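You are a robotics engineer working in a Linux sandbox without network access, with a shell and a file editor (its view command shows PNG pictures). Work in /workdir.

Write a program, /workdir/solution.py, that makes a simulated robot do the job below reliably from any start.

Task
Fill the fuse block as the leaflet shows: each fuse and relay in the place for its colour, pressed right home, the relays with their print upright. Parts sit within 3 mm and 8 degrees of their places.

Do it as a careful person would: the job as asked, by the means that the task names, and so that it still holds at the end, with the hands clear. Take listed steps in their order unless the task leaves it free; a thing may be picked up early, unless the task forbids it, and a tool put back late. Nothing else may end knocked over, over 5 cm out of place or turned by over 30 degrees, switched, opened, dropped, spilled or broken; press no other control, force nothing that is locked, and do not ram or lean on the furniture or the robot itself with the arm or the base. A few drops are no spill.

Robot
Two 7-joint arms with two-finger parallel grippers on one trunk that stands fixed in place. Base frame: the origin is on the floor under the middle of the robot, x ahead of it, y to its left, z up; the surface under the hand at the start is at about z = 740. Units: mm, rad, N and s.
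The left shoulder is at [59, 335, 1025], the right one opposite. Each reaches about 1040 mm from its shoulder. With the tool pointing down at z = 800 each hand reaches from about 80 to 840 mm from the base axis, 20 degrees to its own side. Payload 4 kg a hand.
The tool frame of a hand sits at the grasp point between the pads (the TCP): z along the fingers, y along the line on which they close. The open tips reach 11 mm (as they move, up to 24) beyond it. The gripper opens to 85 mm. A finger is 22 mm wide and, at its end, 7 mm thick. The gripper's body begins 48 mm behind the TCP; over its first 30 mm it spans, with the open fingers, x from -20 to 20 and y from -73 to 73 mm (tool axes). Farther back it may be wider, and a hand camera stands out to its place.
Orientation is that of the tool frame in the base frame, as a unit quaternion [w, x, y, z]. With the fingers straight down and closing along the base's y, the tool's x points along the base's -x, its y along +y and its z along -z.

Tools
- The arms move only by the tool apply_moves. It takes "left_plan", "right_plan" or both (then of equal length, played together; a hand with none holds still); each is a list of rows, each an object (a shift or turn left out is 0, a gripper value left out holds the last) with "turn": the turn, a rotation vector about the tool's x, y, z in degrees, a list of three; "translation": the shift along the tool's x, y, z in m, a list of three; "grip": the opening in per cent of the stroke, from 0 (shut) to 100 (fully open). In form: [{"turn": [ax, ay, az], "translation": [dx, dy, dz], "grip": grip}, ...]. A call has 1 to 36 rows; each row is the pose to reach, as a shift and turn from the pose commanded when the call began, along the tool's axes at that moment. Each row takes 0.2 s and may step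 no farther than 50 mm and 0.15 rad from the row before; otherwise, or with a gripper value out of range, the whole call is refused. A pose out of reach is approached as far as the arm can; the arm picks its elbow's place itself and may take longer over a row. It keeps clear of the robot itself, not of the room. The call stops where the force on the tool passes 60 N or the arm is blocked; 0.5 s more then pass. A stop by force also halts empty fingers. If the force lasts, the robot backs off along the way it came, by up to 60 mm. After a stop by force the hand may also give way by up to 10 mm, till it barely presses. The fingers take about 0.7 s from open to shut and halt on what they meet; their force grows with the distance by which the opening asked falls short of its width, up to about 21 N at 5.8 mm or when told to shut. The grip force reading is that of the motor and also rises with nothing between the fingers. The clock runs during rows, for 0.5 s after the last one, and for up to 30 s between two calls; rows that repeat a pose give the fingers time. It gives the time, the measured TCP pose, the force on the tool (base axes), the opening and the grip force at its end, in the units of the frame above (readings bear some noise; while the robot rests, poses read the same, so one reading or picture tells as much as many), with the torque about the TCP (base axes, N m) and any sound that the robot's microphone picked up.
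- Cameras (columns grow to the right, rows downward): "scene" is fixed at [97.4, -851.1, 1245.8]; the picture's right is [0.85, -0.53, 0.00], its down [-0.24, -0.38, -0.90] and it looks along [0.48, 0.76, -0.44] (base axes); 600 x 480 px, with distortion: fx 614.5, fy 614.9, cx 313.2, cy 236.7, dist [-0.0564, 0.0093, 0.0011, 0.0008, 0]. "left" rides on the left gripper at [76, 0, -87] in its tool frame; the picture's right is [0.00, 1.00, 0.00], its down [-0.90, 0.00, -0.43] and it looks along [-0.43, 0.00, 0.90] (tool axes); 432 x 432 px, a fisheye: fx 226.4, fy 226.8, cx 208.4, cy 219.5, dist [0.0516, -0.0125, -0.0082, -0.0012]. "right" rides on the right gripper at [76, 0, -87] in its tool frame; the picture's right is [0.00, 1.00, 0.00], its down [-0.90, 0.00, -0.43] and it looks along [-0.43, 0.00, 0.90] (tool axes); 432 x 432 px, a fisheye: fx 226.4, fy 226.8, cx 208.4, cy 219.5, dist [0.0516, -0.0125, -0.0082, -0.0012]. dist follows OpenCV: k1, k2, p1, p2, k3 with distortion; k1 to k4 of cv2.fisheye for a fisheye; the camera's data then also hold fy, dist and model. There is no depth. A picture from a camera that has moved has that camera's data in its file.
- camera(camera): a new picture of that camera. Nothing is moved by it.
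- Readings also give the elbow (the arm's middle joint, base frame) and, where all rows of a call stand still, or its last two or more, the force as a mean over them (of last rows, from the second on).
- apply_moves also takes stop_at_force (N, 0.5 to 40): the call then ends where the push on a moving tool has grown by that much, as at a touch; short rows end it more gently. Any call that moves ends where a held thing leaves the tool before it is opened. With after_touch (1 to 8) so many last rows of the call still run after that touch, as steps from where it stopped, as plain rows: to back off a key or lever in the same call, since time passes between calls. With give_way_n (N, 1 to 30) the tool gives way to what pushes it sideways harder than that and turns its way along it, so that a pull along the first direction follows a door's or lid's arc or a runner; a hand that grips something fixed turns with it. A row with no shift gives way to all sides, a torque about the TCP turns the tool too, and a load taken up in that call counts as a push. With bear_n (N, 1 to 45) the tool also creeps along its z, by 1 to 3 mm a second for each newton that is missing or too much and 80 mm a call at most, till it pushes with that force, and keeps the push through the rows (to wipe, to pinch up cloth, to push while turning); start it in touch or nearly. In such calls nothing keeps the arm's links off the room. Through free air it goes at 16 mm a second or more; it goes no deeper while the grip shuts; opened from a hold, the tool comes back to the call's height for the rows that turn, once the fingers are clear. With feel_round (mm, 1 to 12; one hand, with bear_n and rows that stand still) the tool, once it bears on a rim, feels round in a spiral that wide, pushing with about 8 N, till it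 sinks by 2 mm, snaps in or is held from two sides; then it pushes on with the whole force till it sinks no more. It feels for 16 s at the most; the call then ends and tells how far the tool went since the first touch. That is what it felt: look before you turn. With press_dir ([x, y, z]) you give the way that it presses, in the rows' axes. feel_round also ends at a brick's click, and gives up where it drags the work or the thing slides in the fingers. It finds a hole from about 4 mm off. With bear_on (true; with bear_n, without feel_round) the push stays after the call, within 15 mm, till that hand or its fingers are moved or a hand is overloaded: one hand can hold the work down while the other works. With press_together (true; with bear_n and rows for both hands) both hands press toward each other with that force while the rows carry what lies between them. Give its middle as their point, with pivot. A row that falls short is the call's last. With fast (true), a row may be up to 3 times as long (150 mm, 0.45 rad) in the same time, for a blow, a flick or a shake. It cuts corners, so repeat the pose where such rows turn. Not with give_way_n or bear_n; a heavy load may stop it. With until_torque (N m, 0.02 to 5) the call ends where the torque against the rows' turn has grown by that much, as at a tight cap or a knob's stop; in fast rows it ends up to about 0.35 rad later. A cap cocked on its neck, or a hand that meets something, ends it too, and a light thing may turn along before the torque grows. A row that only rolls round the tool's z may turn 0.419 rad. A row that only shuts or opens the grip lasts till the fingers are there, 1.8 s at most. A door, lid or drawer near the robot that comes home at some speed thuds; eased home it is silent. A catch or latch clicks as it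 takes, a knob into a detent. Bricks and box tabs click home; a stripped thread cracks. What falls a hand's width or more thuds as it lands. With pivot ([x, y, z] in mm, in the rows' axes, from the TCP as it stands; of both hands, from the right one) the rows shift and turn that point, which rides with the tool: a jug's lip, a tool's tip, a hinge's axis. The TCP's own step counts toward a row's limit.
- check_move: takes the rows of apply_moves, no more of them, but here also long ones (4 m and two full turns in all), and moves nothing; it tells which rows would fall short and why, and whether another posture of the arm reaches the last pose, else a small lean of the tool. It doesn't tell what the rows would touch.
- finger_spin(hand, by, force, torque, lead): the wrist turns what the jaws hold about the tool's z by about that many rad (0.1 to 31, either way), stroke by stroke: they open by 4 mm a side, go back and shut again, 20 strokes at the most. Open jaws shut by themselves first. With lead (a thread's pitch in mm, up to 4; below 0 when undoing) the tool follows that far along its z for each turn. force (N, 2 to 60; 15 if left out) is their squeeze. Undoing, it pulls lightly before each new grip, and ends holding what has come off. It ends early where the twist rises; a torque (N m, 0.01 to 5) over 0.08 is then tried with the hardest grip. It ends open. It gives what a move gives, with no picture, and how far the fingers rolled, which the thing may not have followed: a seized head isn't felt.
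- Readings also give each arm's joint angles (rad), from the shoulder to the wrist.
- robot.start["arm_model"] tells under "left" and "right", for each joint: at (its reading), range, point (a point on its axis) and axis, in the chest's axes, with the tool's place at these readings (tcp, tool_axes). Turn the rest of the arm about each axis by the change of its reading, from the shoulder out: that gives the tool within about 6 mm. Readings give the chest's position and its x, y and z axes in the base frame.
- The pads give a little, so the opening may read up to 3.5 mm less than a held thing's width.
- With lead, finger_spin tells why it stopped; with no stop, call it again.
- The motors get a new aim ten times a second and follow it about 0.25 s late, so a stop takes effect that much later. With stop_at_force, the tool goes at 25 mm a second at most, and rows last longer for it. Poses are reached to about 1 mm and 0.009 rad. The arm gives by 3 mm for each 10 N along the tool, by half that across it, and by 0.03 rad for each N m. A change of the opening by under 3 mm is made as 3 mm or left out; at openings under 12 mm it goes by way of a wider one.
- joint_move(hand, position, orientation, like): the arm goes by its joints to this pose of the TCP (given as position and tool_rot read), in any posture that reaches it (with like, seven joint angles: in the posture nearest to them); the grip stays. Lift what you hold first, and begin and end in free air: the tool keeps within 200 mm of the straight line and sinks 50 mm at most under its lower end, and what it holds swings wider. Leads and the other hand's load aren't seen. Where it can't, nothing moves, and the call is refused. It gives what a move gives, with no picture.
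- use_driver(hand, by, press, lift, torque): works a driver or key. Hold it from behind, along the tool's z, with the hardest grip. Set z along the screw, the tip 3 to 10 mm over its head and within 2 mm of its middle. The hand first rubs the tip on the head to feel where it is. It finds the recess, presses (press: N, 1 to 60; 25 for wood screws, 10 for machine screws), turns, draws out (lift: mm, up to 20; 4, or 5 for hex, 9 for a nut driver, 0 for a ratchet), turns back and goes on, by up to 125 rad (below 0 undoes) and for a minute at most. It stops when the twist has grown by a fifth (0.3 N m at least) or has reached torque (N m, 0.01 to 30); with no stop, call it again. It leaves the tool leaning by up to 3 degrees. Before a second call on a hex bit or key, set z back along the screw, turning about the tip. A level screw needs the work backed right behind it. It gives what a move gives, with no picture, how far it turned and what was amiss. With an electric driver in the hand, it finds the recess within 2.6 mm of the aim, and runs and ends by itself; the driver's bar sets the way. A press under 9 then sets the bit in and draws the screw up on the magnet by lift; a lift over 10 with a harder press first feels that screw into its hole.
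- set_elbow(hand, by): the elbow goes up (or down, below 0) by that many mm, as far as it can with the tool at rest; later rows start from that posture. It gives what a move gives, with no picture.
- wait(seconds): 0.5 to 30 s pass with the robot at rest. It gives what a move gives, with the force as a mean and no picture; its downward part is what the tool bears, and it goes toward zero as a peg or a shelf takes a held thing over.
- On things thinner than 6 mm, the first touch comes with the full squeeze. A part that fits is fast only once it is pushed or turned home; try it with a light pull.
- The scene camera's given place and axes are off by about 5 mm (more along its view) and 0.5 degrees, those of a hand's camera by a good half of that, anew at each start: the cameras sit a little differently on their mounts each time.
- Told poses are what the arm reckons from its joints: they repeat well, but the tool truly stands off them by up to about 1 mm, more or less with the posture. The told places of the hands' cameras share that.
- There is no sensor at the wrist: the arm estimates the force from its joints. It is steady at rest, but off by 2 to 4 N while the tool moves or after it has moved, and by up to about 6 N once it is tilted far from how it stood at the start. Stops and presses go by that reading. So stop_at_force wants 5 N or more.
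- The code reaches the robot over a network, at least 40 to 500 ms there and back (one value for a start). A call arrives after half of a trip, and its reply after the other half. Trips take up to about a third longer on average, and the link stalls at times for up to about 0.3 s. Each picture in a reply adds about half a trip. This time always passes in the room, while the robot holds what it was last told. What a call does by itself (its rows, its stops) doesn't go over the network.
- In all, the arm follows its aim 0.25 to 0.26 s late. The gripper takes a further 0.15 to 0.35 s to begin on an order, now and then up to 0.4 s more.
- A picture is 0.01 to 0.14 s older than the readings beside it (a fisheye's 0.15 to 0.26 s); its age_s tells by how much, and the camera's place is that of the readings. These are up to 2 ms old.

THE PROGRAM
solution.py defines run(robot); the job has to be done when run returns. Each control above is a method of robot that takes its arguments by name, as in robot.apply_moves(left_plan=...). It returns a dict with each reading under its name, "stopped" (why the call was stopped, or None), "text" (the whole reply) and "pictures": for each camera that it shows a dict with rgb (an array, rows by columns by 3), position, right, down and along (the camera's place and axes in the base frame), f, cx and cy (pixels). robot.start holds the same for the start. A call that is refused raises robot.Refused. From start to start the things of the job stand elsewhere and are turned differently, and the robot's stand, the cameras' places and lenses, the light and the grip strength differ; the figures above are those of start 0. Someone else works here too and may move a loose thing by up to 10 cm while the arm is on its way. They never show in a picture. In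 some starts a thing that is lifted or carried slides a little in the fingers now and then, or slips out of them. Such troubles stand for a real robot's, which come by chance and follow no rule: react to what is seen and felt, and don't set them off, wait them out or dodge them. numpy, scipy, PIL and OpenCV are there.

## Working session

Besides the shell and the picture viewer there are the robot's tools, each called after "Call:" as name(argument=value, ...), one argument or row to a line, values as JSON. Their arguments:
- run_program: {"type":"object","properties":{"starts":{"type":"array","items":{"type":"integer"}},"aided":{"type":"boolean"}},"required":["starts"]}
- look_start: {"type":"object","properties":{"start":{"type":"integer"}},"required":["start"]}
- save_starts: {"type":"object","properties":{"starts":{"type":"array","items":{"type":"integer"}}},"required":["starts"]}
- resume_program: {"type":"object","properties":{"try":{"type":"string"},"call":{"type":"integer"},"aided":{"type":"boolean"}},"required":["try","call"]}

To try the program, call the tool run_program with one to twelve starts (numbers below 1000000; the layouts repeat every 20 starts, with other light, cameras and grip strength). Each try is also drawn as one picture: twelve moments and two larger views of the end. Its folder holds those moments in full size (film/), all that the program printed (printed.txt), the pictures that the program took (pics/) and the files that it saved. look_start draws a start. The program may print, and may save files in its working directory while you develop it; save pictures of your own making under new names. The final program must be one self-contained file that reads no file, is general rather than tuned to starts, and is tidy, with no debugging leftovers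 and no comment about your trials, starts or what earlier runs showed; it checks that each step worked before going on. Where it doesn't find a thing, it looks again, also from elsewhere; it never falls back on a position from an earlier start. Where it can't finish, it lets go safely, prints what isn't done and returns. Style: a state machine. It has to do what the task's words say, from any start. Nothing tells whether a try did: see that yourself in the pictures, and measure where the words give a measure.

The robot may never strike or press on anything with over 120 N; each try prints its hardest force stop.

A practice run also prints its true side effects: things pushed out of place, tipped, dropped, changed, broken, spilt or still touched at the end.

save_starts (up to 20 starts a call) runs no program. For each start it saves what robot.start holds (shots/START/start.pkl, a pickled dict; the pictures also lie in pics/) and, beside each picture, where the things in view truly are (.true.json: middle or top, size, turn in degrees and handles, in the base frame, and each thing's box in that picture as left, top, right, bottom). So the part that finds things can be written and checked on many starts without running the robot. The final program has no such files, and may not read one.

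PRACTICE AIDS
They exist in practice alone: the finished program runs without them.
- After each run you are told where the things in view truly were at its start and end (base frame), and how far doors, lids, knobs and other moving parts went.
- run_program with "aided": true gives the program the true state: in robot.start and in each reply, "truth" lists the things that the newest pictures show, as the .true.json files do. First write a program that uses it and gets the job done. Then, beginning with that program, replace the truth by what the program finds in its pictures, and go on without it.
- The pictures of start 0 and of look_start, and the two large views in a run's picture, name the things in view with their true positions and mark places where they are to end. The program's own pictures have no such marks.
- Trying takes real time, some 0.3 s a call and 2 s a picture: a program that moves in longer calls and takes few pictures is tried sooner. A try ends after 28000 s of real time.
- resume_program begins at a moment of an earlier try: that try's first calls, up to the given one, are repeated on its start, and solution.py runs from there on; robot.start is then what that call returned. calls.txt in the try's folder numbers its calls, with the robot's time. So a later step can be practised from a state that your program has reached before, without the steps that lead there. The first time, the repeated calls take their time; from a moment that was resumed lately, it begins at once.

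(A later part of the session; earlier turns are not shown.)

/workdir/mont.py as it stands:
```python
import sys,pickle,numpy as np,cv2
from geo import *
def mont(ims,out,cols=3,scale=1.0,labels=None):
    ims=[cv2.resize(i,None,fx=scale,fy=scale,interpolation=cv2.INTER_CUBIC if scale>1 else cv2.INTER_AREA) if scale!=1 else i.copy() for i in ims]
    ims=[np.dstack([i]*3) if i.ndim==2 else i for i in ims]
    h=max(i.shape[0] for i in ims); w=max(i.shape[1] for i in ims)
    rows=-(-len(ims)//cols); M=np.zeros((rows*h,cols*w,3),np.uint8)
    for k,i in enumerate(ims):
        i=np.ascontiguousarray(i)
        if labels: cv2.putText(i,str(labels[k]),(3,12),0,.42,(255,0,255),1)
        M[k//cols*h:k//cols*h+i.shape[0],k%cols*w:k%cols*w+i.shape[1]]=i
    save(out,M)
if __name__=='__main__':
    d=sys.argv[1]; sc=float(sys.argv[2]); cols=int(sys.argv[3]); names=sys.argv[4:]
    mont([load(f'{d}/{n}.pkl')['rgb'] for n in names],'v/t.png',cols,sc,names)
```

```bash
cd /workdir && cat src/p2_block.py src/p3_vision.py
```

```text
# ------------------------------------------------------------------ the block

# The block's frame lies in its top face, midway between the rows, with x toward the far row.
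BLOCK_HEIGHT = 34.0
BLOCK_TOP = ((-64, 56), (-140, 140))
SOCKETS = [(kind, np.array([x, y, 0.0])) for x in (-29, 29)
           for kind, columns in (("fuse", (118, 87, 56, 25, -6)), ("relay", (-56, -110))) for y in columns]
SLOTS = {"fuse": [(-8.1, 0, 9.4, 2.2), (8.1, 0, 9.4, 2.2)],
         "relay": [(0, -8.4, 7.6, 2.2), (0, 8.4, 7.6, 2.2), (-8.4, 0, 7.6, 2.2), (8.4, 0, 2.2, 7.6)]}
SOCKET_SIZE = {"fuse": (33.0, 13.6), "relay": (32.0, 32.0)}


def draw_block(points):
    """Brightness of the empty block's top at these points of its frame."""
    x, y = points[..., 0], points[..., 1]
    image = np.full(x.shape, 55, np.float32)

    def paint(at_x, at_y, size_x, size_y, value):
        image[(np.abs(x - at_x) < size_x / 2) & (np.abs(y - at_y) < size_y / 2)] = value

    for kind, (at_x, at_y, _) in SOCKETS:
        size = np.array(SOCKET_SIZE[kind])
        paint(at_x, at_y, *size, 150)
        paint(at_x, at_y, *(size - 1), 90)
        paint(at_x - 25, at_y, 7, 27, 130)
        for dx, dy, size_x, size_y in SLOTS[kind]:
            paint(at_x + dx, at_y + dy, size_x + 1.2, size_y + 1.2, 130)
            paint(at_x + dx, at_y + dy, size_x, size_y, 15)
    return image


def block_template(pose, x_range, y_range, step, blur):
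    fine = 5
    pad = step * (fine - 1) / fine / 2
    image = draw_block(plane_grid(pose, np.add(x_range, (-pad, pad)), np.add(y_range, (-pad, pad)), step / fine))
    image = cv2.resize(image, None, fx=1 / fine, fy=1 / fine, interpolation=cv2.INTER_AREA)
    return cv2.GaussianBlur(image, (0, 0), blur)


SOCKET_TEMPLATES = {kind: block_template(Pose(middle), *np.outer(np.ceil(np.array(SOCKET_SIZE[kind]) / 2) + 2, (-1, 1)), 0.5, 0.3)
                    for kind, middle in SOCKETS[4:6]}


def grey(image):
    return np.asarray(image, np.float32).mean(-1)


def peak(scores):
    """Place (row, column) of the highest score, to a fraction of a cell, and that score."""
    row, column = np.unravel_index(np.argmax(scores), scores.shape)
    if not (0 < row < scores.shape[0] - 1 and 0 < column < scores.shape[1] - 1):
        return np.array([row, column], float), -1.0
    shift = [(a - c) / (2 * (a - 2 * b + c) - 1e-9)
             for a, b, c in (scores[row - 1:row + 2, column], scores[row, column - 1:column + 2])]
    return np.array([row, column]) + shift, float(scores[row, column])


def find_block(views, table):
    """Rough pose of the block, from the pattern of its sockets; None if it isn't seen."""
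    step, best, best_score = 2.0, None, 0.3

    def detail(image):
        image = np.log(image + 20)
        return np.clip(image - cv2.GaussianBlur(image, (0, 0), 5), -0.25, 0.25)

    points = plane_grid(Pose([0, 0, table + BLOCK_HEIGHT]), (150, 950), (-600, 600), step)
    maps = []
    for view in views:
        image, seen = view.sample(points)
        maps.append(detail(grey(image)) * cv2.erode(seen.astype(np.uint8), np.ones((5, 5))))
        maps[-1][::2, ::2] += 0.02
    upright = detail(block_template(Pose(), (-170, 170), (-170, 170), step, 0.8))
    middle = upright.shape[0] // 2
    for yaw in range(-30, 31, 3):
        extent = np.abs(corners(((-58, 58), (-134, 134), (0,))) @ about("z", yaw).T).max(0)[:2] // step
        rows, columns = (slice(middle - int(half), middle + int(half) + 1) for half in extent)
        turned = cv2.warpAffine(upright, cv2.getRotationMatrix2D((middle, middle), yaw, 1), upright.shape)
        template = turned[rows, columns]
        for image in maps:
            place, score = peak(cv2.matchTemplate(image, template, cv2.TM_CCOEFF_NORMED))
            if score > best_score:
                best, best_score = Pose(points[0, 0] + [*(place + extent) * step, 0], about("z", yaw)), score
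    return best


def sight_sockets(view, block, empty, reach):
    """The pixels at which this view shows the middles of the empty sockets, by socket number."""
    step, found = 0.5, {}
    for number in empty:
        kind, middle = SOCKETS[number]
        half_x, half_y = np.ceil(np.array(SOCKET_SIZE[kind]) / 2) + 2
        spot = block * Pose(middle)
        distance = np.linalg.norm(spot.pos - view.camera.pos)
        if view.camera.pos[2] - spot.pos[2] < 0.55 * distance:
            continue
        image, seen = view.sample(plane_grid(spot, (-half_x - reach, half_x + reach),
                                             (-half_y - reach, half_y + reach), step))
        border = int(reach / step)
        if not seen[border:-border, border:-border].all():
            continue
        blur = 0.9 * distance / view.focal[0] / step
        template = cv2.GaussianBlur(SOCKET_TEMPLATES[kind], (0, 0), blur)
        place, score = peak(cv2.matchTemplate(grey(image), template, cv2.TM_CCOEFF_NORMED))
        if score > 0.7:
            found[number] = view.project(spot([*(place * step - reach), 0]))
    return found


def fit_block(views, block, empty, mount_error=None, reach=4.0):
    """The block's place and turn on its level, from its empty sockets; None if too few are seen.

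    With mount_error, the camera's mounting error is fitted too, and returned along with the pose.
    """
    sights = [(view, sight_sockets(view, block, empty, reach)) for view in views]
    sights = [(view, np.array([SOCKETS[n][1] for n in found]), np.array(list(found.values())))
              for view, found in sights if found]
    if sum(len(pixels) for _, _, pixels in sights) < (2 if mount_error is None else 20):
        return None

    def placed(values):
        return block.nudged([values[0], values[1], 0, 0, 0, values[2]])

    def misses(values):
        pose, own = placed(values), values[3:]
        terms = [(view.project(pose(points), view.told.nudged(own) if len(own) else None) - pixels).ravel()
                 for view, points, pixels in sights]
        return np.concatenate(terms + [own * np.repeat([0.1, 1.0], len(own) // 2)])

    start = np.zeros(3) if mount_error is None else np.r_[np.zeros(3), mount_error]
    fit = least_squares(misses, start, loss="soft_l1", f_scale=0.5, diff_step=None, x_scale=1.0)
    return placed(fit.x) if mount_error is None else (placed(fit.x), fit.x[3:])


# ------------------------------------------------------------------ colours and edges

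FUSE_HUES = {"yellow": 50.0, "green": 135.0, "orange": 22.0, "red": 0.0, "blue": 220.0}
RELAY_COLOURS = ("grey", "white")
TABLE_COLOUR = np.float32([1.06, 1.0, 0.88])


def kind_of(colour):
    return "relay" if colour in RELAY_COLOURS else "fuse"


def ramp(values, start, end):
    """0 at start, 1 at end and beyond."""
    return np.clip((values - start) / (end - start), 0, 1)


def blurred(image, sigma):
    return cv2.GaussianBlur(image, (0, 0), sigma)


def tint_of(colours):
    """Red and blue against green, as logarithms."""
    logs = np.log(np.asarray(colours, np.float32) + 2)
    return logs[..., ::2] - logs[..., 1:2]


def table_tint(views, block):
    """The tint that the bare table has in these views, all of one camera."""
    points = plane_grid(block * Pose([0, 0, -BLOCK_HEIGHT]), (-210, -90), (-400, 400), 5.0)
    return np.median(np.vstack([tint_of(values[seen]) for values, seen in (view.sample(points) for view in views)]), 0)


class Sight:
    """What a view shows: how like each colour every pixel is, and which way its edges run."""

    def __init__(self, view, tint):
        self.view = view
        image = view.rgb.astype(np.float32)
        self.balanced = self._balance(blurred(image, 0.6), tint)
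        self.likeness = {name: values * view.clear for name, values in self._likeness().items()}
        sharp = self._edges(image) * view.clear[..., None]
        self.edges = (blurred(sharp, 0.7), 2 * blurred(sharp, 1.8))

    def _balance(self, image, tint):
        """The picture in the light that falls on the table nearby."""
        table = (np.linalg.norm(tint_of(image) - tint, axis=-1) < 0.07) & (self.view.clear > 0)
        usual = np.exp([tint[0], 0, tint[1]]) * (np.median(image[table, 1]) if table.sum() > 500 else 130.0)
        weight = (table & (image[..., 1] > 0.5 * usual[1])).astype(np.float32)[..., None]
        small = blurred(cv2.resize(np.dstack([image * weight, weight]), None, fx=0.25, fy=0.25,
                                   interpolation=cv2.INTER_AREA), 5)
        light = (small[..., :3] + 0.02 * usual) / (small[..., 3:] + 0.02)
        return image / cv2.resize(light.astype(np.float32), image.shape[1::-1]) * TABLE_COLOUR

    def _likeness(self):
        hue, saturation, value = cv2.split(cv2.cvtColor(self.balanced, cv2.COLOR_RGB2HSV))
        lit = ramp(value, 0.12, 0.25)

        def near(wanted, spread):
            return ramp(np.abs(wrap(hue - wanted)), 1.6 * spread, spread)

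        like = {name: near(FUSE_HUES[name], spread) * ramp(saturation, least, least + 0.15) * lit
                for name, spread, least in (("yellow", 8, 0.33), ("green", 25, 0.2), ("red", 8, 0.25), ("blue", 20, 0.2))}
        like["orange"] = near(FUSE_HUES["orange"], 8) * ramp(saturation + 0.3 * value, 0.8, 0.95) * ramp(value, 0.3, 0.5)
        like["wood"] = near(27, 9) * ramp(saturation, 0.2, 0.3) * (1 - like["orange"])
        like["metal"] = ramp(saturation, 0.14, 0.08)
        like["grey"] = ramp(saturation, 0.13, 0.07) * ramp(value, 0.25, 0.45) * ramp(value, 1.25, 1.05)
        like["white"] = ramp(saturation, 0.17, 0.11) * ramp(value, 1.05, 1.2)
        like["dark"] = ramp(value, 0.7, 0.45)
        return like

    @staticmethod
    def _edges(image):
        """Edge strength against its surroundings, as a vector at twice the gradient's angle."""
        bright = image.mean(-1, keepdims=True)
        channels = blurred(2.5 * image - 1.5 * bright, 0.6) / (blurred(bright, 3)[..., None] + 15)
        dx, dy = (cv2.Scharr(channels, cv2.CV_32F, *order) / 32 for order in ((1, 0), (0, 1)))
        energy = (dx * dx + dy * dy).mean(-1)
        doubled = np.dstack([(dx * dx - dy * dy).mean(-1), 2 * (dx * dy).mean(-1)])
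        return doubled / np.sqrt((energy + 1e-8) * (blurred(energy, 2.5) + 0.015 ** 2))[..., None]

    def pick(self, image, pixels):
        return cv2.remap(image, pixels.astype(np.float32), None, cv2.INTER_LINEAR)

    def around(self, colour, point):
        """How like the colour the picture is in a ring just outside a part at this point."""
        radius = 26 * self.view.focal[0] / np.linalg.norm(point - self.view.camera.pos)
        ring = self.view.project(point) + radius * np.array([level(turn)[:2] for turn in range(0, 360, 15)])
        return float(self.pick(self.likeness[colour], ring[None]).mean())

    def shows(self, point, slant=1.0):
        """Whether the point is in plain sight, at no more than this slant from below the camera."""
        way = point - self.view.camera.pos
        return math.hypot(*way[:2]) < -slant * way[2] and bool(self.view.sample(point[None, None])[1][0, 0])


# ------------------------------------------------------------------ models

class Model:
    """A thing made of boxes. The first is its body, which has its colour and hides what lies behind it."""

    def __init__(self, boxes, spacing=3.0, pins=()):
        self.boxes = [np.array(box, float) for box in (*boxes, *pins)]
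        self.body = self.boxes[0]
        self.pin_box = np.array([np.min(pins, (0, 2)), np.max(pins, (0, 2))]).T if pins else None
        samples = []
        for box in self.boxes:
            for axis in np.flatnonzero(box[:, 1] > box[:, 0]):
                count = math.ceil(np.ptp(box[axis]) / spacing)
                marks = [sorted(set(ends)) for ends in box]
                marks[axis] = np.linspace(*box[axis], 2 * count + 1)[1::2]
                samples += [(*point, *np.eye(3)[axis] * np.ptp(box[axis]) / count) for point in itertools.product(*marks)]
        samples = np.unique(np.round(samples, 2), axis=0).astype(np.float32)
        self.points, self.along = samples[:, :3], samples[:, 3:]
        self.lengths = np.linalg.norm(self.along, axis=1)
        self.inside = corners([low + (high - low) * np.array([0.12, 0.5, 0.88]) for low, high in self.body])
        self.metal = np.array([np.mean(pin, 1) + (0, 0, shift) for pin in pins for shift in (-1, 3)]).reshape(-1, 3)

    def hidden(self, points, eyes, box=None):
        """For each eye and point (in the model's frame), whether the box stands between them."""
        box = (self.body if box is None else box) + (0.3, -0.3)
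        if (box[:, 1] <= box[:, 0]).any():
            return np.zeros((len(eyes), len(points)), bool)
        way = eyes[:, None].astype(np.float32) - points + 1e-6
        low, high = ((box[:, end] - points).astype(np.float32) / way for end in (0, 1))
        return np.minimum(low, high).max(-1).clip(0) < np.maximum(low, high).min(-1)

    def evidence(self, colour, sights, places, rots, coarse=False):
        """For many poses at once: the length of edge found, the length in sight, and how well the colours fit."""
        count, edge_count = len(places), len(self.points)
        own = np.vstack([self.points, self.points + self.along / 4, self.inside, self.metal])
        world = places[:, None] + own @ rots.transpose(0, 2, 1)
        found, shown, paint, metal = np.zeros((4, count))
        for sight in sights:
            camera = sight.view.camera.pos
            pixels = sight.view.project(world).astype(np.float32)
            starts, ends, inside, pins = np.split(pixels, np.cumsum([edge_count, edge_count, len(self.inside)]), 1)
            eyes = np.einsum("nji,nj->ni", rots, camera - places)
            du, dv = (ends - starts).transpose(2, 0, 1)
            squared = du * du + dv * dv + 1e-6
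            edges = sight.pick(sight.edges[coarse], starts)
            weight = np.sqrt(squared) * ~self.hidden(self.points, eyes) * sight.pick(sight.view.clear, starts)
            weight *= 4 * np.linalg.norm(eyes, axis=1, keepdims=True) / sight.view.focal[0]
            found += (weight * (edges[..., 0] * (dv * dv - du * du) - edges[..., 1] * 2 * du * dv) / squared).sum(1)
            shown += weight.sum(1)
            paint += sight.pick(sight.likeness[colour], inside).mean(1)
            if len(self.metal):
                metal += ((sight.pick(sight.likeness["metal"], pins) - 0.4) * ~self.hidden(self.metal, eyes)).mean(1)
        return np.array([found, shown, paint, metal]) / len(sights)

    def score(self, colour, sights, places, rots, coarse=False):
        found, shown, paint, metal = self.evidence(colour, sights, places, rots, coarse)
        return (found - 0.25 * shown) / (2 * np.ptp(self.body, 1).sum()) + paint + 0.15 * metal


def plates(middles, z_range):
    """Flat pins, each given as its middle's x and y and its sizes along them."""
    return [((x - size_x / 2, x + size_x / 2), (y - size_y / 2, y + size_y / 2), z_range)
            for x, y, size_x, size_y in middles]


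# A part's frame lies in the middle of its body, with z toward the pins. In its socket x points to the far row.
PARTS = {"fuse": Model([((-14.5, 14.5), (-4, 4), (-10.8, 10.8))],
                       pins=plates([(-8.1, 0, 8, 0), (8.1, 0, 8, 0)], (10.8, 23.3))),
         "relay": Model([((-14, 14), (-14, 14), (-12.6, 12.6))],
                        pins=plates([(0, -8.4, 6.3, 0), (0, 8.4, 6.3, 0), (-8.4, 0, 6.3, 0), (8.4, 0, 0, 6.3)], (12.6, 24.4)))}
STANDS = [Model([((-length, length), (-26, 26), (0, 21))]
                + [((-length, length), (y, y), (21, 21)) for y in rails], spacing=6.0)
          for length, rails in ((92, (-13, -3.3, 3.3, 13)), (62, (-12.5, 12.5)))]


def climb(score, pose, steps, rounds=14):
    """The best pose near this one and its score, by trying ever finer shifts and turns.

    Each of the steps is a shift (mm) and a turn (degrees) in the base frame, about the pose's own place.
    """
    random = np.random.default_rng(0)
    steps = np.asarray(steps, float)
    tries, size, best = 12 * len(steps), 1.0, -math.inf
    for _ in range(rounds):
        amounts = random.normal(size=(tries, len(steps))) * (random.random((tries, len(steps))) < 0.6)
        amounts[0] = 0
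        moves = size * amounts @ steps
        places = pose.pos + moves[:, :3]
        rots = Rotation.from_rotvec(moves[:, 3:], degrees=True).as_matrix() @ pose.rot
        scores = score(places, rots)
        top = int(np.argmax(scores))
        pose, best = Pose(places[top], rots[top]), scores[top]
        size *= 0.6 if top == 0 else 0.9
    return pose, float(best)


SLIDING = np.diag([1.5, 1.5, 0, 0, 0, 4.0])[[0, 1, 5]]
FREE = np.diag([1.0, 1.0, 1.5, 5.0, 5.0, 3.0])


def nearest_sights(sights, point, count=6):
    """The sights that show this point best."""
    showing = [sight for sight in sights if sight.shows(point, 1.1)]
    return sorted(showing, key=lambda sight: np.linalg.norm(sight.view.camera.pos - point))[:count]


def likeness_from_above(sights, points, colours):
    """Mean likeness to each colour on a level grid, over the sights that look steeply onto it."""
    total = np.zeros((*points.shape[:2], len(colours)), np.float32)
    weights = np.full(points.shape[:2], 0.3, np.float32)
    for sight in sights:
        camera = sight.view.camera.pos
        radius = camera[2] - points[0, 0, 2]
        weight = ramp(np.hypot(*(points - camera)[..., :2].transpose(2, 0, 1)), 1.1 * radius, 0.7 * radius)
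        if not weight.any():
            continue
        window = ndimage.find_objects((weight > 0).astype(int))[0]
        pixels = sight.view.project(points[window])
        weight = weight[window] * sight.pick(sight.view.clear, pixels)
        weights[window] += weight
        total[window] += weight[..., None] * np.dstack([sight.pick(sight.likeness[name], pixels) for name in colours])
    return total / weights[..., None]


def find_stands(sights, area):
    """Model and pose of each wooden stand in an area, a level grid on the table at a 2 mm step."""
    wood = likeness_from_above(sights, area + (0, 0, 14), ["wood"])[..., 0] - 0.35
    guesses = []
    for model, yaw in itertools.product(STANDS, range(0, 180, 6)):
        local = np.abs(Pose(rot=about("z", yaw)).local(plane_grid(Pose(), (-112, 112), (-112, 112), 2.0)))
        outside = (local[..., :2] - model.body[:2, 1]).max(-1)
        kernel = np.select([outside < 0, outside < 12], [1 / (outside < 0).sum(), -0.4 / (outside < 0).sum()])
        fit = cv2.filter2D(wood, -1, kernel.astype(np.float32), borderType=cv2.BORDER_REPLICATE)
        for cell in np.argwhere((fit > 0.25) & (fit == cv2.dilate(fit, np.ones((25, 25))))):
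            guesses.append((fit[tuple(cell)] * model.body[0, 1] ** 0.3, model, Pose(area[tuple(cell)], about("z", yaw))))
    stands = []
    for _, model, pose in sorted(guesses, key=lambda guess: -guess[0]):
        if any(box_distance(other.local(pose(model.inside * (0.6, 0, 1))), taken.body).min() < 5 for taken, other in stands):
            continue
        seeing = nearest_sights(sights, pose.pos, 8)
        if seeing:
            stands.append(fit_stand(model, pose, seeing))
    return stands


def fit_stand(model, pose, sights):
    """Model and pose of the stand that lies about here; its edges tell which of the two kinds it is."""
    def settled(model, pose, size):
        return climb(lambda places, rots: model.score("wood", sights, places, rots, size > 1), pose,
                     SLIDING * (1, 1, 1, 1, 1, 0.3) * size, 8)[0]

    pose = settled(model, pose, 1.5)
    places = pose(np.outer(np.arange(-40, 41, 2), (1, 0, 0)))
    found, shown = np.array([each.evidence("wood", sights, places, np.tile(pose.rot, (len(places), 1, 1)))[:2]
                             for each in STANDS]).transpose(1, 0, 2)
    kind, index = np.unravel_index(np.argmax(found - 0.25 * shown), found.shape)
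    return STANDS[kind], settled(STANDS[kind], Pose(places[index], pose.rot), 0.5)


def box_distance(points, box):
    """Distance of points from a box, below zero inside it."""
    box = np.asarray(box, float)
    beyond = np.abs(points - box.mean(1)) - np.ptp(box, 1) / 2
    return np.linalg.norm(beyond.clip(0), axis=-1) + beyond.max(-1).clip(None, 0)


# ------------------------------------------------------------------ loose parts

PINS_DOWN = np.diag([1.0, -1.0, -1.0])
PINS_AHEAD = np.array([[0.0, 0, 1], [1, 0, 0], [0, 1, 0]])
# The ways in which a part can rest: its orientation, the turn after which it looks the same, and its least height.
ATTITUDES = {"fuse": [(about("y", 3) @ PINS_AHEAD, 360, 4.3), (PINS_DOWN, 180, 23.3),
                      (PINS_AHEAD @ about("z", 90), 360, 14.5)],
             "relay": [(PINS_AHEAD, 360, 14.0), (PINS_DOWN, 90, 24.4), (np.eye(3), 90, 12.6)]}
LEAST_SCORE = {"fuse": 0.65, "relay": 0.85}
SURE_SCORE = 1.15


class Part:
    """A loose fuse or relay, as last seen."""

    def __init__(self, colour, pose, score=0.0):
        self.colour, self.kind, self.pose, self.score = colour, kind_of(colour), pose, score
        self.model = PARTS[self.kind]
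        self.size = np.ptp(self.model.body, 1)

    @property
    def pins(self):
        return self.pose.rot[:, 2]


def fit_part(colour, sights, place, table, spread=6.0):
    """The part of this colour that lies about here, in whatever attitude."""
    kind = kind_of(colour)
    model, guesses = PARTS[kind], []
    shifts = np.linspace(-spread, spread, 2 * round(spread / 3) + 1)
    for attitude, period, least in ATTITUDES[kind]:
        heights = table + least + np.arange(0, 50, 4.5)
        heights = heights[(heights > place[2] - 8 - model.body[1, 1]) & (heights < place[2] + 9)][:4]
        if not len(heights):
            continue
        poses = [(place[0] + x, place[1] + y, z, yaw)
                 for x, y, z, yaw in itertools.product(shifts, shifts, heights, range(0, period, 15))]
        places, yaws = np.array(poses)[:, :3], np.array(poses)[:, 3]
        rots = Rotation.from_euler("z", yaws[:, None], degrees=True).as_matrix() @ attitude
        scores = model.score(colour, sights[:4], places, rots, coarse=True)
        for sector in range(0, period, 90):
            top = np.argmax(np.where((yaws >= sector) & (yaws < sector + 90), scores, -math.inf))
            guesses.append((scores[top], Pose(places[top], rots[top]), table + least))
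    guesses = sorted(guesses, key=lambda guess: -guess[0])[:5]
    return max((refine_part(Part(colour, pose), sights, lowest) for _, pose, lowest in guesses),
               key=lambda part: part.score)


def refine_part(part, sights, lowest):
    """The same part, fitted closely. It may lean or lie raised where the pictures clearly say so."""
    resting = part.pose.rot[2]

    def score(places, rots, coarse=False):
        lean = np.degrees(np.arccos((rots[:, 2] @ resting).clip(-1, 1)))
        return (part.model.score(part.colour, sights, places, rots, coarse) - 0.002 * lean
                - 0.05 * (lowest - places[:, 2]).clip(0) - 0.01 * (places[:, 2] - lowest).clip(0, 3))

    pose, _ = climb(lambda places, rots: score(places, rots, True), part.pose, FREE * 1.3, 5)
    pose, best = climb(score, pose, FREE * 0.7, 10)
    return Part(part.colour, pose, best - 0.8 * np.mean([sight.around(part.colour, pose.pos) for sight in sights]))


def confirm_part(part, sights, table):
    """The part as these sights show it, at or close to its known place; None if it isn't there."""
    lowest = table + min(ATTITUDES[part.kind], key=lambda way: np.abs(np.abs(way[0][2]) - np.abs(part.pose.rot[2])).sum())[2]
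    seen = refine_part(part, sights, lowest)
    if seen.score < max(0.8 * part.score, SURE_SCORE) or np.linalg.norm(seen.pose.pos - part.pose.pos) > 3:
        seen = max(seen, fit_part(part.colour, sights, part.pose.pos, table, 9), key=lambda option: option.score)
    return seen if seen.score > LEAST_SCORE[part.kind] else None


def fit_held(part, tool, held, sights):
    """A held part's pose in the tool's frame. Between the pads it can only have slid and turned in their plane."""
    def score(places, rots, coarse=False):
        slid = np.linalg.norm(places - (tool * held).pos, axis=1)
        return part.model.score(part.colour, sights, places, rots, coarse) - 0.01 * slid

    x, y, z = tool.rot.T
    steps = np.array([[*x, 0, 0, 0], [*z, 0, 0, 0], [0, 0, 0, *3 * y]])
    pose, _ = climb(lambda places, rots: score(places, rots, True), tool * held, 2.5 * steps, 8)
    return tool.inverse() * climb(score, pose, 0.7 * steps, 10)[0]


def find_parts(sights, area, wanted_area, counts, table):
    """The loose parts in an area, of each colour no more than its count."""
    found = []
    for colour, place, _ in sorted(colour_spots(sights, area, wanted_area, list(counts)), key=lambda spot: -spot[2]):
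        seeing = nearest_sights(sights, place)
        sure = [part for part in found if part.score > SURE_SCORE]
        if (len(seeing) >= 2 and sum(part.colour == colour for part in sure) < counts[colour]
                and all(box_distance(part.pose.local(place), part.model.body) > 3 for part in sure)):
            found.append(fit_part(colour, seeing, place, table))
    parts = []
    for part in sorted(found, key=lambda part: -part.score):
        if (part.score > LEAST_SCORE[part.kind]
                and sum(other.colour == part.colour for other in parts) < counts[part.colour]
                and all(np.linalg.norm(other.pose.pos - part.pose.pos) > 9 for other in parts)):
            parts.append(part)
    return parts


def colour_spots(sights, area, wanted_area, colours):
    """Places in space over an area (a level grid on the table, at a 2 mm step) that look like each colour."""
    heights = np.arange(4, 62, 7)
    layers = (likeness_from_above(sights, area + (0, 0, z), colours) for z in heights)
    volume = np.array([blurred(layer, 3.5) - blurred(layer, 14) for layer in layers])
    volume = volume.reshape(len(heights), *area.shape[:2], -1) * wanted_area[..., None]
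    spots = []
    for index, colour in enumerate(colours):
        like, layer = volume[..., index].max(0), volume[..., index].argmax(0)
        cells = np.argwhere((like > 0.17) & (like == cv2.dilate(like, np.ones((15, 15)))))
        for row, column in sorted(cells, key=lambda cell: -like[tuple(cell)])[:6]:
            spots.append((colour, area[row, column] + (0, 0, heights[layer[row, column]]), like[row, column]))
    return spots
```

```bash
cd /workdir && cat src/p4_leaflet.py src/p5_plan.py rec.py dev.py
```

```text
# ------------------------------------------------------------------ the leaflet

# The sheet's frame lies in the middle of its foot line, with x up the slope and y to the left.
SHEET_SLOPE = 60.0
PLAN_MARKS = [(43.1 + 0.413 * x, -101.2 + 0.413 * y) for _, (x, y, _) in SOCKETS]
STEP_ICONS = [(267, y) for y in (10.5, -90.5, -191.5)] + [(178, y) for y in (111.5, 10.5, -90.5, -191.5)]
COLOURS = (*FUSE_HUES, *RELAY_COLOURS)


def mosaic(views, points):
    """The views blended on a grid of points, each mostly as the nearest camera shows it; plain where none does."""
    weights = 1e-9
    total = weights * np.median(views[0].rgb[views[0].clear > 0])
    for view in views:
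        image, seen = view.sample(points)
        weight = (seen * (150 / np.linalg.norm(points - view.camera.pos, axis=-1)) ** 8)[..., None]
        total, weights = total + image * weight, weights + weight
    return (total / weights).astype(np.float32)


def draw_sheet(step):
    """Brightness of the sheet's lower part: two dark pictures of the block under a row of steps."""
    x, y, _ = plane_grid(Pose(), (8, 188), (-204, 204), step).transpose(2, 0, 1)
    image = np.ones(x.shape, np.float32)
    image[(np.abs(x - 124) < 26) & (np.abs((y - 3) % 101 - 54) < 44)] = 0.6
    image[(np.abs(x - 41.9) < 26.7) & (np.abs(y + 101.1) < 59.7)] = 0.2
    image[(np.abs(x - 49.5 - 0.13 * (y - 101)) < 25) & (np.abs(y - 101 + 0.14 * (x - 49.5)) < 60)] = 0.2
    return blurred(image, 0.8)


def find_leaflet(views, block):
    """Pose of the leaflet's sheet, which stands behind the block; None if it isn't seen."""
    def sheet_at(x, y, yaw):
        return block * Pose([x, y, -BLOCK_HEIGHT], about("z", yaw) @ about("y", -SHEET_SLOPE))

    def likeness(values, step, reach=0):
        points = plane_grid(sheet_at(*values), (8, 188), (-204 - reach, 204 + reach), step)
        return cv2.matchTemplate(grey(mosaic(views, points)), draw_sheet(step), cv2.TM_CCOEFF_NORMED)[0]

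    guesses = [(scores.max(), x, 4 * scores.argmax() - 140, yaw)
               for x, yaw in itertools.product(range(70, 211, 10), range(-12, 13, 4))
               for scores in [likeness((x, 0, yaw), 4, 140)]]
    start = np.array(max(guesses)[1:], float)
    fit = minimize(lambda values: -likeness(values, 2)[0], start, method="Nelder-Mead",
                   options={"initial_simplex": start + np.vstack([np.zeros(3), np.diag([4, 4, 2])]), "xatol": 0.1})
    return sheet_at(*fit.x) if -fit.fun > 0.55 else None


def read_marks(views, sheet, marks, colours):
    """Which of the colours each printed mark has, each colour used once; None if that isn't clear."""
    paper = np.median(mosaic(views, plane_grid(sheet, (20, 75), (-30, 20), 3.0)), (0, 1))
    costs = []
    for x, y in marks:
        patch = mosaic(views, plane_grid(sheet, (x - 4, x + 4), (y - 4, y + 4), 0.5)).reshape(-1, 3) / paper
        strongest = patch[np.argsort(np.ptp(patch, axis=1) / (patch.max(1) + 0.2))[-len(patch) // 4:]].mean(0)
        hue, saturation, _ = cv2.cvtColor(strongest[None, None], cv2.COLOR_RGB2HSV)[0, 0]
        vivid = ramp(saturation, 0.15, 0.35)
        costs.append([abs(wrap(hue - FUSE_HUES[colour])) + 60 * (1 - vivid) if colour in FUSE_HUES
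                      else 60 * vivid + 30 * abs(np.median(patch) - (colour == "white")) for colour in colours])
    rows, columns = linear_sum_assignment(costs)
    return [colours[n] for n in columns] if np.array(costs)[rows, columns].max() < 30 else None


def read_leaflet(views, sheet):
    """The sockets to fill, as (number, colour) in the order of the steps; None if it can't be read."""
    plan = read_marks(views, sheet, PLAN_MARKS, 2 * COLOURS)
    steps = read_marks(views, sheet, STEP_ICONS, COLOURS)
    if not plan or not steps or any(kind_of(colour) != kind for colour, (kind, _) in zip(plan, SOCKETS)):
        return None
    return sorted(enumerate(plan), key=lambda job: steps.index(job[1]))


# ------------------------------------------------------------------ grasps

BLOCK_BOXES = [((-64, 56), (-140, 140), (-34, 0)), ((-70, 62), (-144, 144), (-34, -29)),
               ((-16, 8), (-167, 167), (-34, -30)), ((-9, 1), (-162, 162), (-34, -26)),
               ((56, 98), (81, 102), (-34, -7))]
SHEET_BOX = ((0, 310), (-214, 214), (-60, 4))
HAND_BOXES = [((-20, 20), (-45, 45), (-78, -48)), ((-45, 45), (-30, 30), (-330, -78)),
              ((-30, 30), (-45, 45), (-330, -78)), ((45, 108), (-28, 28), (-128, -62))]
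# What a grasp leads to, and what that costs: a part held by its head goes into its socket, one held by its sides is
# passed to the other hand, and any other is shifted to a free place first.
USES = {"insert": 0.0, "pass": 1.0, "shift": 6.0, "drag": 12.0}
HEAD_DEPTH = 4.2


class Grasp(NamedTuple):
    cost: float
    use: str
    hand: str
    tool: Pose
    opening: float
    toward: Pose | None = None


def surface_points(box, spacing):
    points = corners([np.linspace(low, high, math.ceil((high - low) / spacing) + 1) for low, high in box])
    return points[box_distance(points, box) > -0.01]


@functools.cache
def hand_points(opening):
    """Points on the hand's surface in the tool frame, closest together on the fingertips."""
    boxes = finger_boxes(opening) + HAND_BOXES
    fine, coarse = (np.vstack([surface_points(box, spacing) for box in some])
                    for some, spacing in ((boxes[:8], 4.0), (boxes, 20.0)))
    return np.vstack([fine[fine[:, 2] > tip_reach(opening) - 9.5], coarse])


def clearance(points, solids):
    """Least distance of each set of points from the solids, each given as a pose and a box."""
    least = np.full(points.shape[:-2], 50.0)
    low, high = points.reshape(-1, *points.shape[-2:]).min(0), points.reshape(-1, *points.shape[-2:]).max(0)
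    for pose, box in solids:
        near = box_distance(pose.local((low + high) / 2), box) < 50 + np.linalg.norm(high - low, axis=1) / 2
        if near.any():
            least = np.minimum(least, box_distance(pose.local(points[..., near, :]), box).min(-1))
    return least


def solids_of(parts):
    return [(part.pose, box) for part in parts for box in (part.model.body, part.model.pin_box)]


def ways_to_hold(part):
    """The tool's orientations for taking a part from above, with the part's axes that it closes and comes along."""
    along = int(np.argmax(np.abs(part.pose.rot[2])))
    down = -part.pose.rot[:, along] * np.sign(part.pose.rot[2, along])
    closing = {0: [1], 1: [0], 2: [1] if part.kind == "fuse" else [0, 1]}[along]
    for across, sign in itertools.product(closing, (1, -1)):
        ahead = np.cross(sign * part.pose.rot[:, across], down)
        aligned = np.array([ahead, np.cross(down, ahead), down]).T
        yield downward(heading(ahead)) if -down[2] > math.cos(math.radians(8)) else aligned, across, along


def fit_fingers(part, rot, across, along, solids, table):
    """Cost, pose and opening of the best grasp with this orientation that has room; None if none has."""
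    width, half_height = part.size[across], part.size[along] / 2
    deepest = min(HEAD_DEPTH, half_height - 1.2)
    toward_pins = round(part.pins @ rot[:, 0])
    best = None
    for gap in (12, 7):
        options = np.array([(ahead, aside, depth) for ahead in np.arange(-6, 7, 3.0) * (0.5 + 0.5 * abs(toward_pins)) + 3 * toward_pins
                            for aside in (0, gap / 2 - 3, 3 - gap / 2) for depth in deepest - np.array([0, 1.5, 3])])
        places = part.pose.pos + (options - (0, 0, tip_reach(width))) @ rot.T
        room = clearance(places[:, None] + hand_points(width + gap) @ rot.T, solids)
        lowest = places[:, 2] + (hand_points(width) @ rot.T)[:, 2].min() - table
        costs = (0.35 * (5 - room).clip(0) + 0.1 * (12 - gap) + 0.5 * (deepest - options[:, 2])
                 + 0.08 * np.abs(options[:, 0] - 6 * toward_pins) + 0.1 * np.abs(options[:, 1]))
        costs[(room < 1.2) | (lowest < 0.8)] = math.inf
        if costs.min() < (best[0] if best else math.inf):
            best = (float(costs.min()), Pose(places[costs.argmin()], rot), width + gap)
    return best


def plan_grasps(part, arms, inserting, solids, table):
    """The grasps of a part that have room and are in reach; inserting names the hands that reach its socket."""
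    for rot, across, along in ways_to_hold(part):
        fitted = fit_fingers(part, rot, across, along, solids, table)
        for hand, arm in arms.items() if fitted else ():
            cost, tool, opening = fitted
            stretch = arm.chain.stretch(tool.shifted(UP * 45))
            use = "shift"
            if part.pins @ rot[:, 2] > 0.9 and hand in inserting:
                use = "insert"
            elif part.pins @ rot[:, 0] > 0.9 and OTHER[hand] in inserting and (across == 0 or part.kind == "relay"):
                use = "pass"
            if stretch < FULL_STRETCH:
                awkward = stretch / 2000 + 0.05 * max(0, stretch - EASY_STRETCH) + abs(heading(rot[:, 0])) / 900
                yield Grasp(USES[use] + cost + awkward, use, hand, tool, opening)


def fingers_on_top(part, solids):
    """The tool's pose with the shut fingers on top of a part; it leans where it has no room upright."""
    top = part.pose.pos + UP * (part.size @ np.abs(part.pose.rot[2]) / 2)
    leans = [np.zeros(3)] + [0.35 * level(way) for way in range(0, 360, 45)]
    tools, costs = [], []
    for lean, turn in itertools.product(leans, range(0, 360, 90)):
        rot = from_rotvec(lean) @ downward(heading(part.pins) + turn)
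        points = hand_points(0) @ rot.T
        contact = points[points[:, 2] < points[:, 2].min() + 1].mean(0)
        for off in [np.zeros(3)] + [4 * level(way) for way in range(0, 360, 90)]:
            tools.append(Pose(top + off - contact, rot))
            costs.append(3 * lean.any() + 0.8 * off.any() + abs(heading(rot[:, 0])) / 400)
    rooms = clearance(np.array([tool(hand_points(0)) for tool in tools]), solids)
    return tools[np.argmin(costs - np.minimum(rooms, 5) + 10 * (rooms < 1))]


def has_room(part, solids):
    """Whether the part could be taken with room to spare, and with its pins toward the camera if it lies."""
    return any(clearance(Pose(part.pose.pos - rot[:, 2] * tip_reach(30), rot)(hand_points(part.size[across] + 12)), solids) > 6
               for rot, across, _ in ways_to_hold(part) if part.pins @ rot[:, 0] > -0.5)


def plan_drag(part, arms, fixed, loose, allowed):
    """How to slide a part under the shut fingers to a place where it can be grasped; None if there is no way.

    It may brush past fixed things, and at a cost push other loose parts along.
    """
    shape = part.pose(np.vstack([surface_points(box, 4.0) for box in (part.model.body, part.model.pin_box)]))
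    tool = fingers_on_top(part, fixed + loose)
    hand = min(arms, key=lambda hand: arms[hand].chain.stretch(tool))
    guide = heading(min(fixed, key=lambda solid: clearance(shape, [solid]))[0].rot[:, 0])
    drags = []
    for way in (level(guide + turn) for turn in range(0, 360, 30)):
        shifts = np.arange(0, 177, 8)[:, None] * way
        brush, push = (np.minimum(clearance(shape + shifts[:, None], some), 0) for some in (fixed, loose))
        blocked = (brush < brush[0] - 1.5) | (clearance(tool(hand_points(0)) + shifts[:, None], fixed) < 0.5)
        for index in range(2, int(np.argmax([*blocked, True]))):
            moved, end = Part(part.colour, part.pose.shifted(shifts[index])), tool.shifted(shifts[index])
            if not allowed(moved.pose.pos) or arms[hand].chain.stretch(end.shifted(UP * 45)) > FULL_STRETCH:
                break
            if brush[index] == 0 and has_room(moved, fixed + loose):
                cost = USES["drag"] + index / 10 - brush[:index].min() + 3 * (push[:index].min() < push[0] - 1)
                drags.append(Grasp(cost, "drag", hand, tool, 0.0, end))
                break
    return min(drags, key=lambda drag: drag.cost, default=None)


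# ---- development recorder
import pickle, time, traceback, copy
np.set_printoptions(precision=1, suppress=True, linewidth=200)
def _strip(r):
    r = dict(r)
    if 'pictures' in r:
        r['pictures'] = {c: {k: v for k, v in p.items() if k != 'rgb'} for c, p in r['pictures'].items()}
    r.pop('text', None)
    return r
NOTES = []
LIMIT = 420
def note(*a):
    NOTES.append(' '.join(str(x) for x in a))
def _plain(x):
    if isinstance(x, Pose): return ('Pose', x.pos, x.rot)
    if isinstance(x, Part): return ('Part', x.colour, _plain(x.pose), x.score)
    if isinstance(x, Model): return ('Stand', STANDS.index(x))
    if isinstance(x, Arm): return ('Arm', x.hand)
    if isinstance(x, Grasp): return ('Grasp', *[_plain(v) for v in x])
    if isinstance(x, View): return None
    if isinstance(x, (list, tuple)): return ['L' if isinstance(x, list) else 'T'] + [_plain(v) for v in x]
    if isinstance(x, dict): return {k: _plain(v) for k, v in x.items()}
    return x
class Rec:
    def __init__(s, robot):
        s.r = robot; s.Refused = robot.Refused; s.start = robot.start; s.log = [('start', {}, _strip(robot.start))]; s.t = 0; s.n = 0; s.time = 0; s.states = []
    def __getattr__(s, name):
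        def call(**kw):
            t = time.time(); s.n += 1
            try:
                r = getattr(s.r, name)(**kw)
            except s.Refused as e:
                s.log.append((name, kw, {'refused': str(e)})); note(f'   [{s.n}] REFUSED', name, e); raise
            s.t += time.time() - t; s.time = r.get('time', s.time)
            s.log.append((name, kw, _strip(r)))
            if name != 'camera':
                h = kw.get('hand') or ('left' if 'left_plan' in kw else 'right')
                odd = [f'{k}={v}' for k, v in r.items() if not k.startswith(('left', 'right', 'chest', 'stop', 'time', 'text', 'truth', 'pictures'))]
                note(f'   [{s.n}]', name[:5], h[0], len(kw.get(h + '_plan', [])), *[k for k in kw if k in ('bear_n', 'stop_at_force')], 't', r['time'], 'p', r[h + '_position'], 'F', r[h + '_contact_force'], 'op', r[h + '_opening'],
                     'q', [round(x, 2) for x in r[h + '_joint angles']], (r['stopped'] or '')[:130], *odd)
            else:
                note(f'   [{s.n}] camera', kw['camera'])
            return r
        return call
_STATES = 'find_block calibrate read_leaflet survey search choose approach pick drag lay_down hand_over show inspect insert press verify check_all recover finish'.split()
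def _wrap(name):
    f = getattr(Job, name)
    @functools.wraps(f)
    def g(self):
        snap = {k: _plain(v) for k, v in vars(self).items() if k not in ('readings', 'arms', 'robot')}
        snap['arms'] = {h: (a.mount_error, _plain(a.aim), a.table, a.front) for h, a in self.arms.items()}
        if REC.time > LIMIT and name != 'finish': raise RuntimeError('dev time limit')
        REC.states.append((name, REC.n, snap))
        what = ''
        if self.part: what = f'{self.part.colour} s{self.socket} at {self.part.pose.pos} pins {np.round(self.part.pins*10)} sc {self.part.score:.2f}'
        if name in ('approach', 'pick', 'drag'): what += f' {self.grasp.use} {self.grasp.hand} cost {self.grasp.cost:.1f} op {self.grasp.opening} h {heading(self.grasp.tool.rot[:,0]):.0f}'
        if self.holder: what += f' held {self.held.pos} {np.round(self.held.rot[:,2]*57)}'
        note(f'{name} t{REC.time} n{REC.n}', what if name not in ('choose',) else '')
        try:
            return f(self)
        except Trouble as e:
            note('TROUBLE', e); raise
    setattr(Job, name, g)
for _n in _STATES:
    if hasattr(Job, _n): _wrap(_n)
_run = run
def run(robot):
    global REC
    REC = rec = Rec(robot); t = time.time(); c = time.process_time()
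    try:
        _run(rec)
    except Exception:
        print(traceback.format_exc()[-900:]); note(traceback.format_exc())
    finally:
        pickle.dump(rec.log, open('log.pkl', 'wb')); pickle.dump(rec.states, open('states.pkl', 'wb')); open('notes.txt', 'w').write('\n'.join(NOTES))
        print('calls', rec.n, 'sim', rec.time, 'real', round(time.time() - t), 'cpu', round(time.process_time() - c))
import pickle,glob,sys,time,os
import numpy as np, cv2
np.set_printoptions(precision=2,suppress=True,linewidth=200)
exec(''.join(open(f).read() for f in sorted(glob.glob('/workdir/src/p*.py'))))
from mont import mont
from geo import save
from truth import things
def start(s):
    d=pickle.load(open(f'/workdir/shots/{s}/start.pkl','rb'))
    arms={h:Arm(None,h,d) for h in HANDS}
    return d,arms,{h:View(d['pictures'][h],arms[h]) for h in HANDS}
from PIL import Image
def runlog(folder):
    log=pickle.load(open(f'{folder}/log.pkl','rb'))
    files=sorted(f for f in glob.glob(f'{folder}/pics/*.png') if not os.path.basename(f).startswith('000_'))
    files.sort(key=lambda f:int(os.path.basename(f).split('_')[0]))
    k=0
    for c in log[0][2]['pictures']:
        log[0][2]['pictures'][c]['rgb']=np.array(Image.open(f'{folder}/pics/000_{c}.png').convert('RGB'))
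    for name,kw,r in log[1:]:
        if name=='camera':
            r['pictures'][kw['camera']]['rgb']=np.array(Image.open(files[k]).convert('RGB')); k+=1
    return log
def runviews(folder):
    log=runlog(folder); R=dict(log[0][2]); arms={h:Arm(None,h,R) for h in HANDS}; V=[]
    for n,(name,kw,r) in enumerate(log):
        if name=='camera' and kw['camera']!='scene':
            v=View(r['pictures'][kw['camera']],arms[kw['camera']]); v.truth=r.get('truth'); v.call=n; V.append(v)
        else: R.update(r)
    return V
def folder(s): return f'/workdir/runs/{"010" if s<10 else "011"}_start{s}'
def survey(s):
    V=runviews(folder(s)); c=pickle.load(open('/workdir/calib.pkl','rb'))[s]
    for v in V: v.correct(c[v.hand][2])
    return V,{h:Pose(c[h][0],c[h][1]) for h in HANDS}
def gam(im,g=.7): return (255*(np.clip(im,0,255)/255.)**g).astype('uint8')
COL=dict(table=(210,180,140),wood=(139,69,19),yellow=(220,190,0),green=(0,150,0),orange=(255,120,0),red=(255,0,0),blue=(0,0,255),grey=(0,0,0),white=(0,200,200))
def scatter(D,xr,yr,tick,size=520):
    im=np.full((size,size,3),255,'uint8')
    fx=lambda x:int((x-xr[0])/(xr[1]-xr[0])*size); fy=lambda y:int(size-(y-yr[0])/(yr[1]-yr[0])*size)
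    for t in np.arange(-40,40)*tick:
        cv2.line(im,(fx(t),0),(fx(t),size),(220,)*3); cv2.line(im,(0,fy(t)),(size,fy(t)),(220,)*3)
        cv2.putText(im,f'{t:.1f}',(fx(t),size-3),0,.35,(0,0,0)); cv2.putText(im,f'{t:.1f}',(0,fy(t)),0,.35,(0,0,0))
    for k,(x,y) in D.items():
        for a,b in zip(x,y): cv2.circle(im,(fx(a),fy(b)),1,COL.get(k,(255,0,255)),-1)
    return im
def unplain(x,arms=None):
    if isinstance(x,tuple) and x and isinstance(x[0],str):
        if x[0]=='Pose': return Pose(x[1],x[2])
        if x[0]=='Part': return Part(x[1],unplain(x[2]),x[3])
        if x[0]=='Stand': return STANDS[x[1]]
        if x[0]=='Arm': return arms[x[1]] if arms else x[1]
        if x[0]=='Grasp': return Grasp(*[unplain(v) for v in x[1:]])
    if isinstance(x,list) and x and isinstance(x[0],str) and x[0] in 'LT':
        y=[unplain(v,arms) for v in x[1:]]; return y if x[0]=='L' else tuple(y)
    if isinstance(x,dict): return {k:unplain(v,arms) for k,v in x.items()}
    return x
class Run:
    """a recorded try: views by call number, job state at any call"""
    def __init__(s,f):
        s.f=f if '/' in f else '/workdir/runs/'+f
        s.log=pickle.load(open(s.f+'/log.pkl','rb')); s.states=pickle.load(open(s.f+'/states.pkl','rb'))
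        files=[x for x in glob.glob(f'{s.f}/pics/*.png') if not os.path.basename(x).startswith('000_')]
        files.sort(key=lambda x:int(os.path.basename(x).split('_')[0]))
        s.files=dict(zip([n for n,l in enumerate(s.log) if l[0]=='camera'],files))
    def readings(s,n):
        R=dict(s.log[0][2])
        for name,kw,r in s.log[1:n+1]:
            if name!='camera': R.update(r)
        return R
    def state(s,n): return [x for x in s.states if x[1]<n][-1]
    def job(s,n):
        class Rb: pass
        r=Rb(); r.start=s.readings(n); j=Job(r); snap=s.state(n)[2]
        for k,v in snap.items():
            if k!='arms': setattr(j,k,unplain(v,j.arms))
        for h,(m,aim,t,fr) in snap['arms'].items(): a=j.arms[h]; a.mount_error,a.table,a.front=m,t,fr
        if j.part is not None:
            for i,p in enumerate(j.parts):
                if p.colour==j.part.colour and np.allclose(p.pose.pos,j.part.pose.pos): j.part=p
        return j
    def view(s,n,j=None):
        j=j or s.job(n); name,kw,r=s.log[n]; c=kw['camera']
        p=dict(r['pictures'][c],rgb=np.array(Image.open(s.files[n]).convert('RGB')))
        a=Arm(None,c,s.readings(n)); a.mount_error=j.arms[c].mount_error
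        v=View(p,a); v.truth=r.get('truth'); v.call=n; return v
def zoom(v,point,r=45,k=4,parts=(),mask=False):
    c=np.round(v.project(point)).astype(int); rgb=v.rgb.copy()
    if mask: rgb[...,2][v.clear==0]=np.minimum(rgb[...,2][v.clear==0].astype(int)+60,255)
    im=cv2.resize(gam(cv2.getRectSubPix(rgb,(2*r+1,2*r+1),tuple(map(float,c))),.6),None,fx=k,fy=k,interpolation=cv2.INTER_CUBIC)
    for (model,pose),col in zip(parts,((255,0,255),(0,255,255),(0,255,0))):
        vis=~model.hidden(model.points,pose.local(v.camera.pos)[None])[0]
        for p in v.project(pose(model.points[vis])): cv2.circle(im,tuple(np.round(((p-(c-r)+.5)*k-.5)).astype(int)),1,col,-1)
    return im
```

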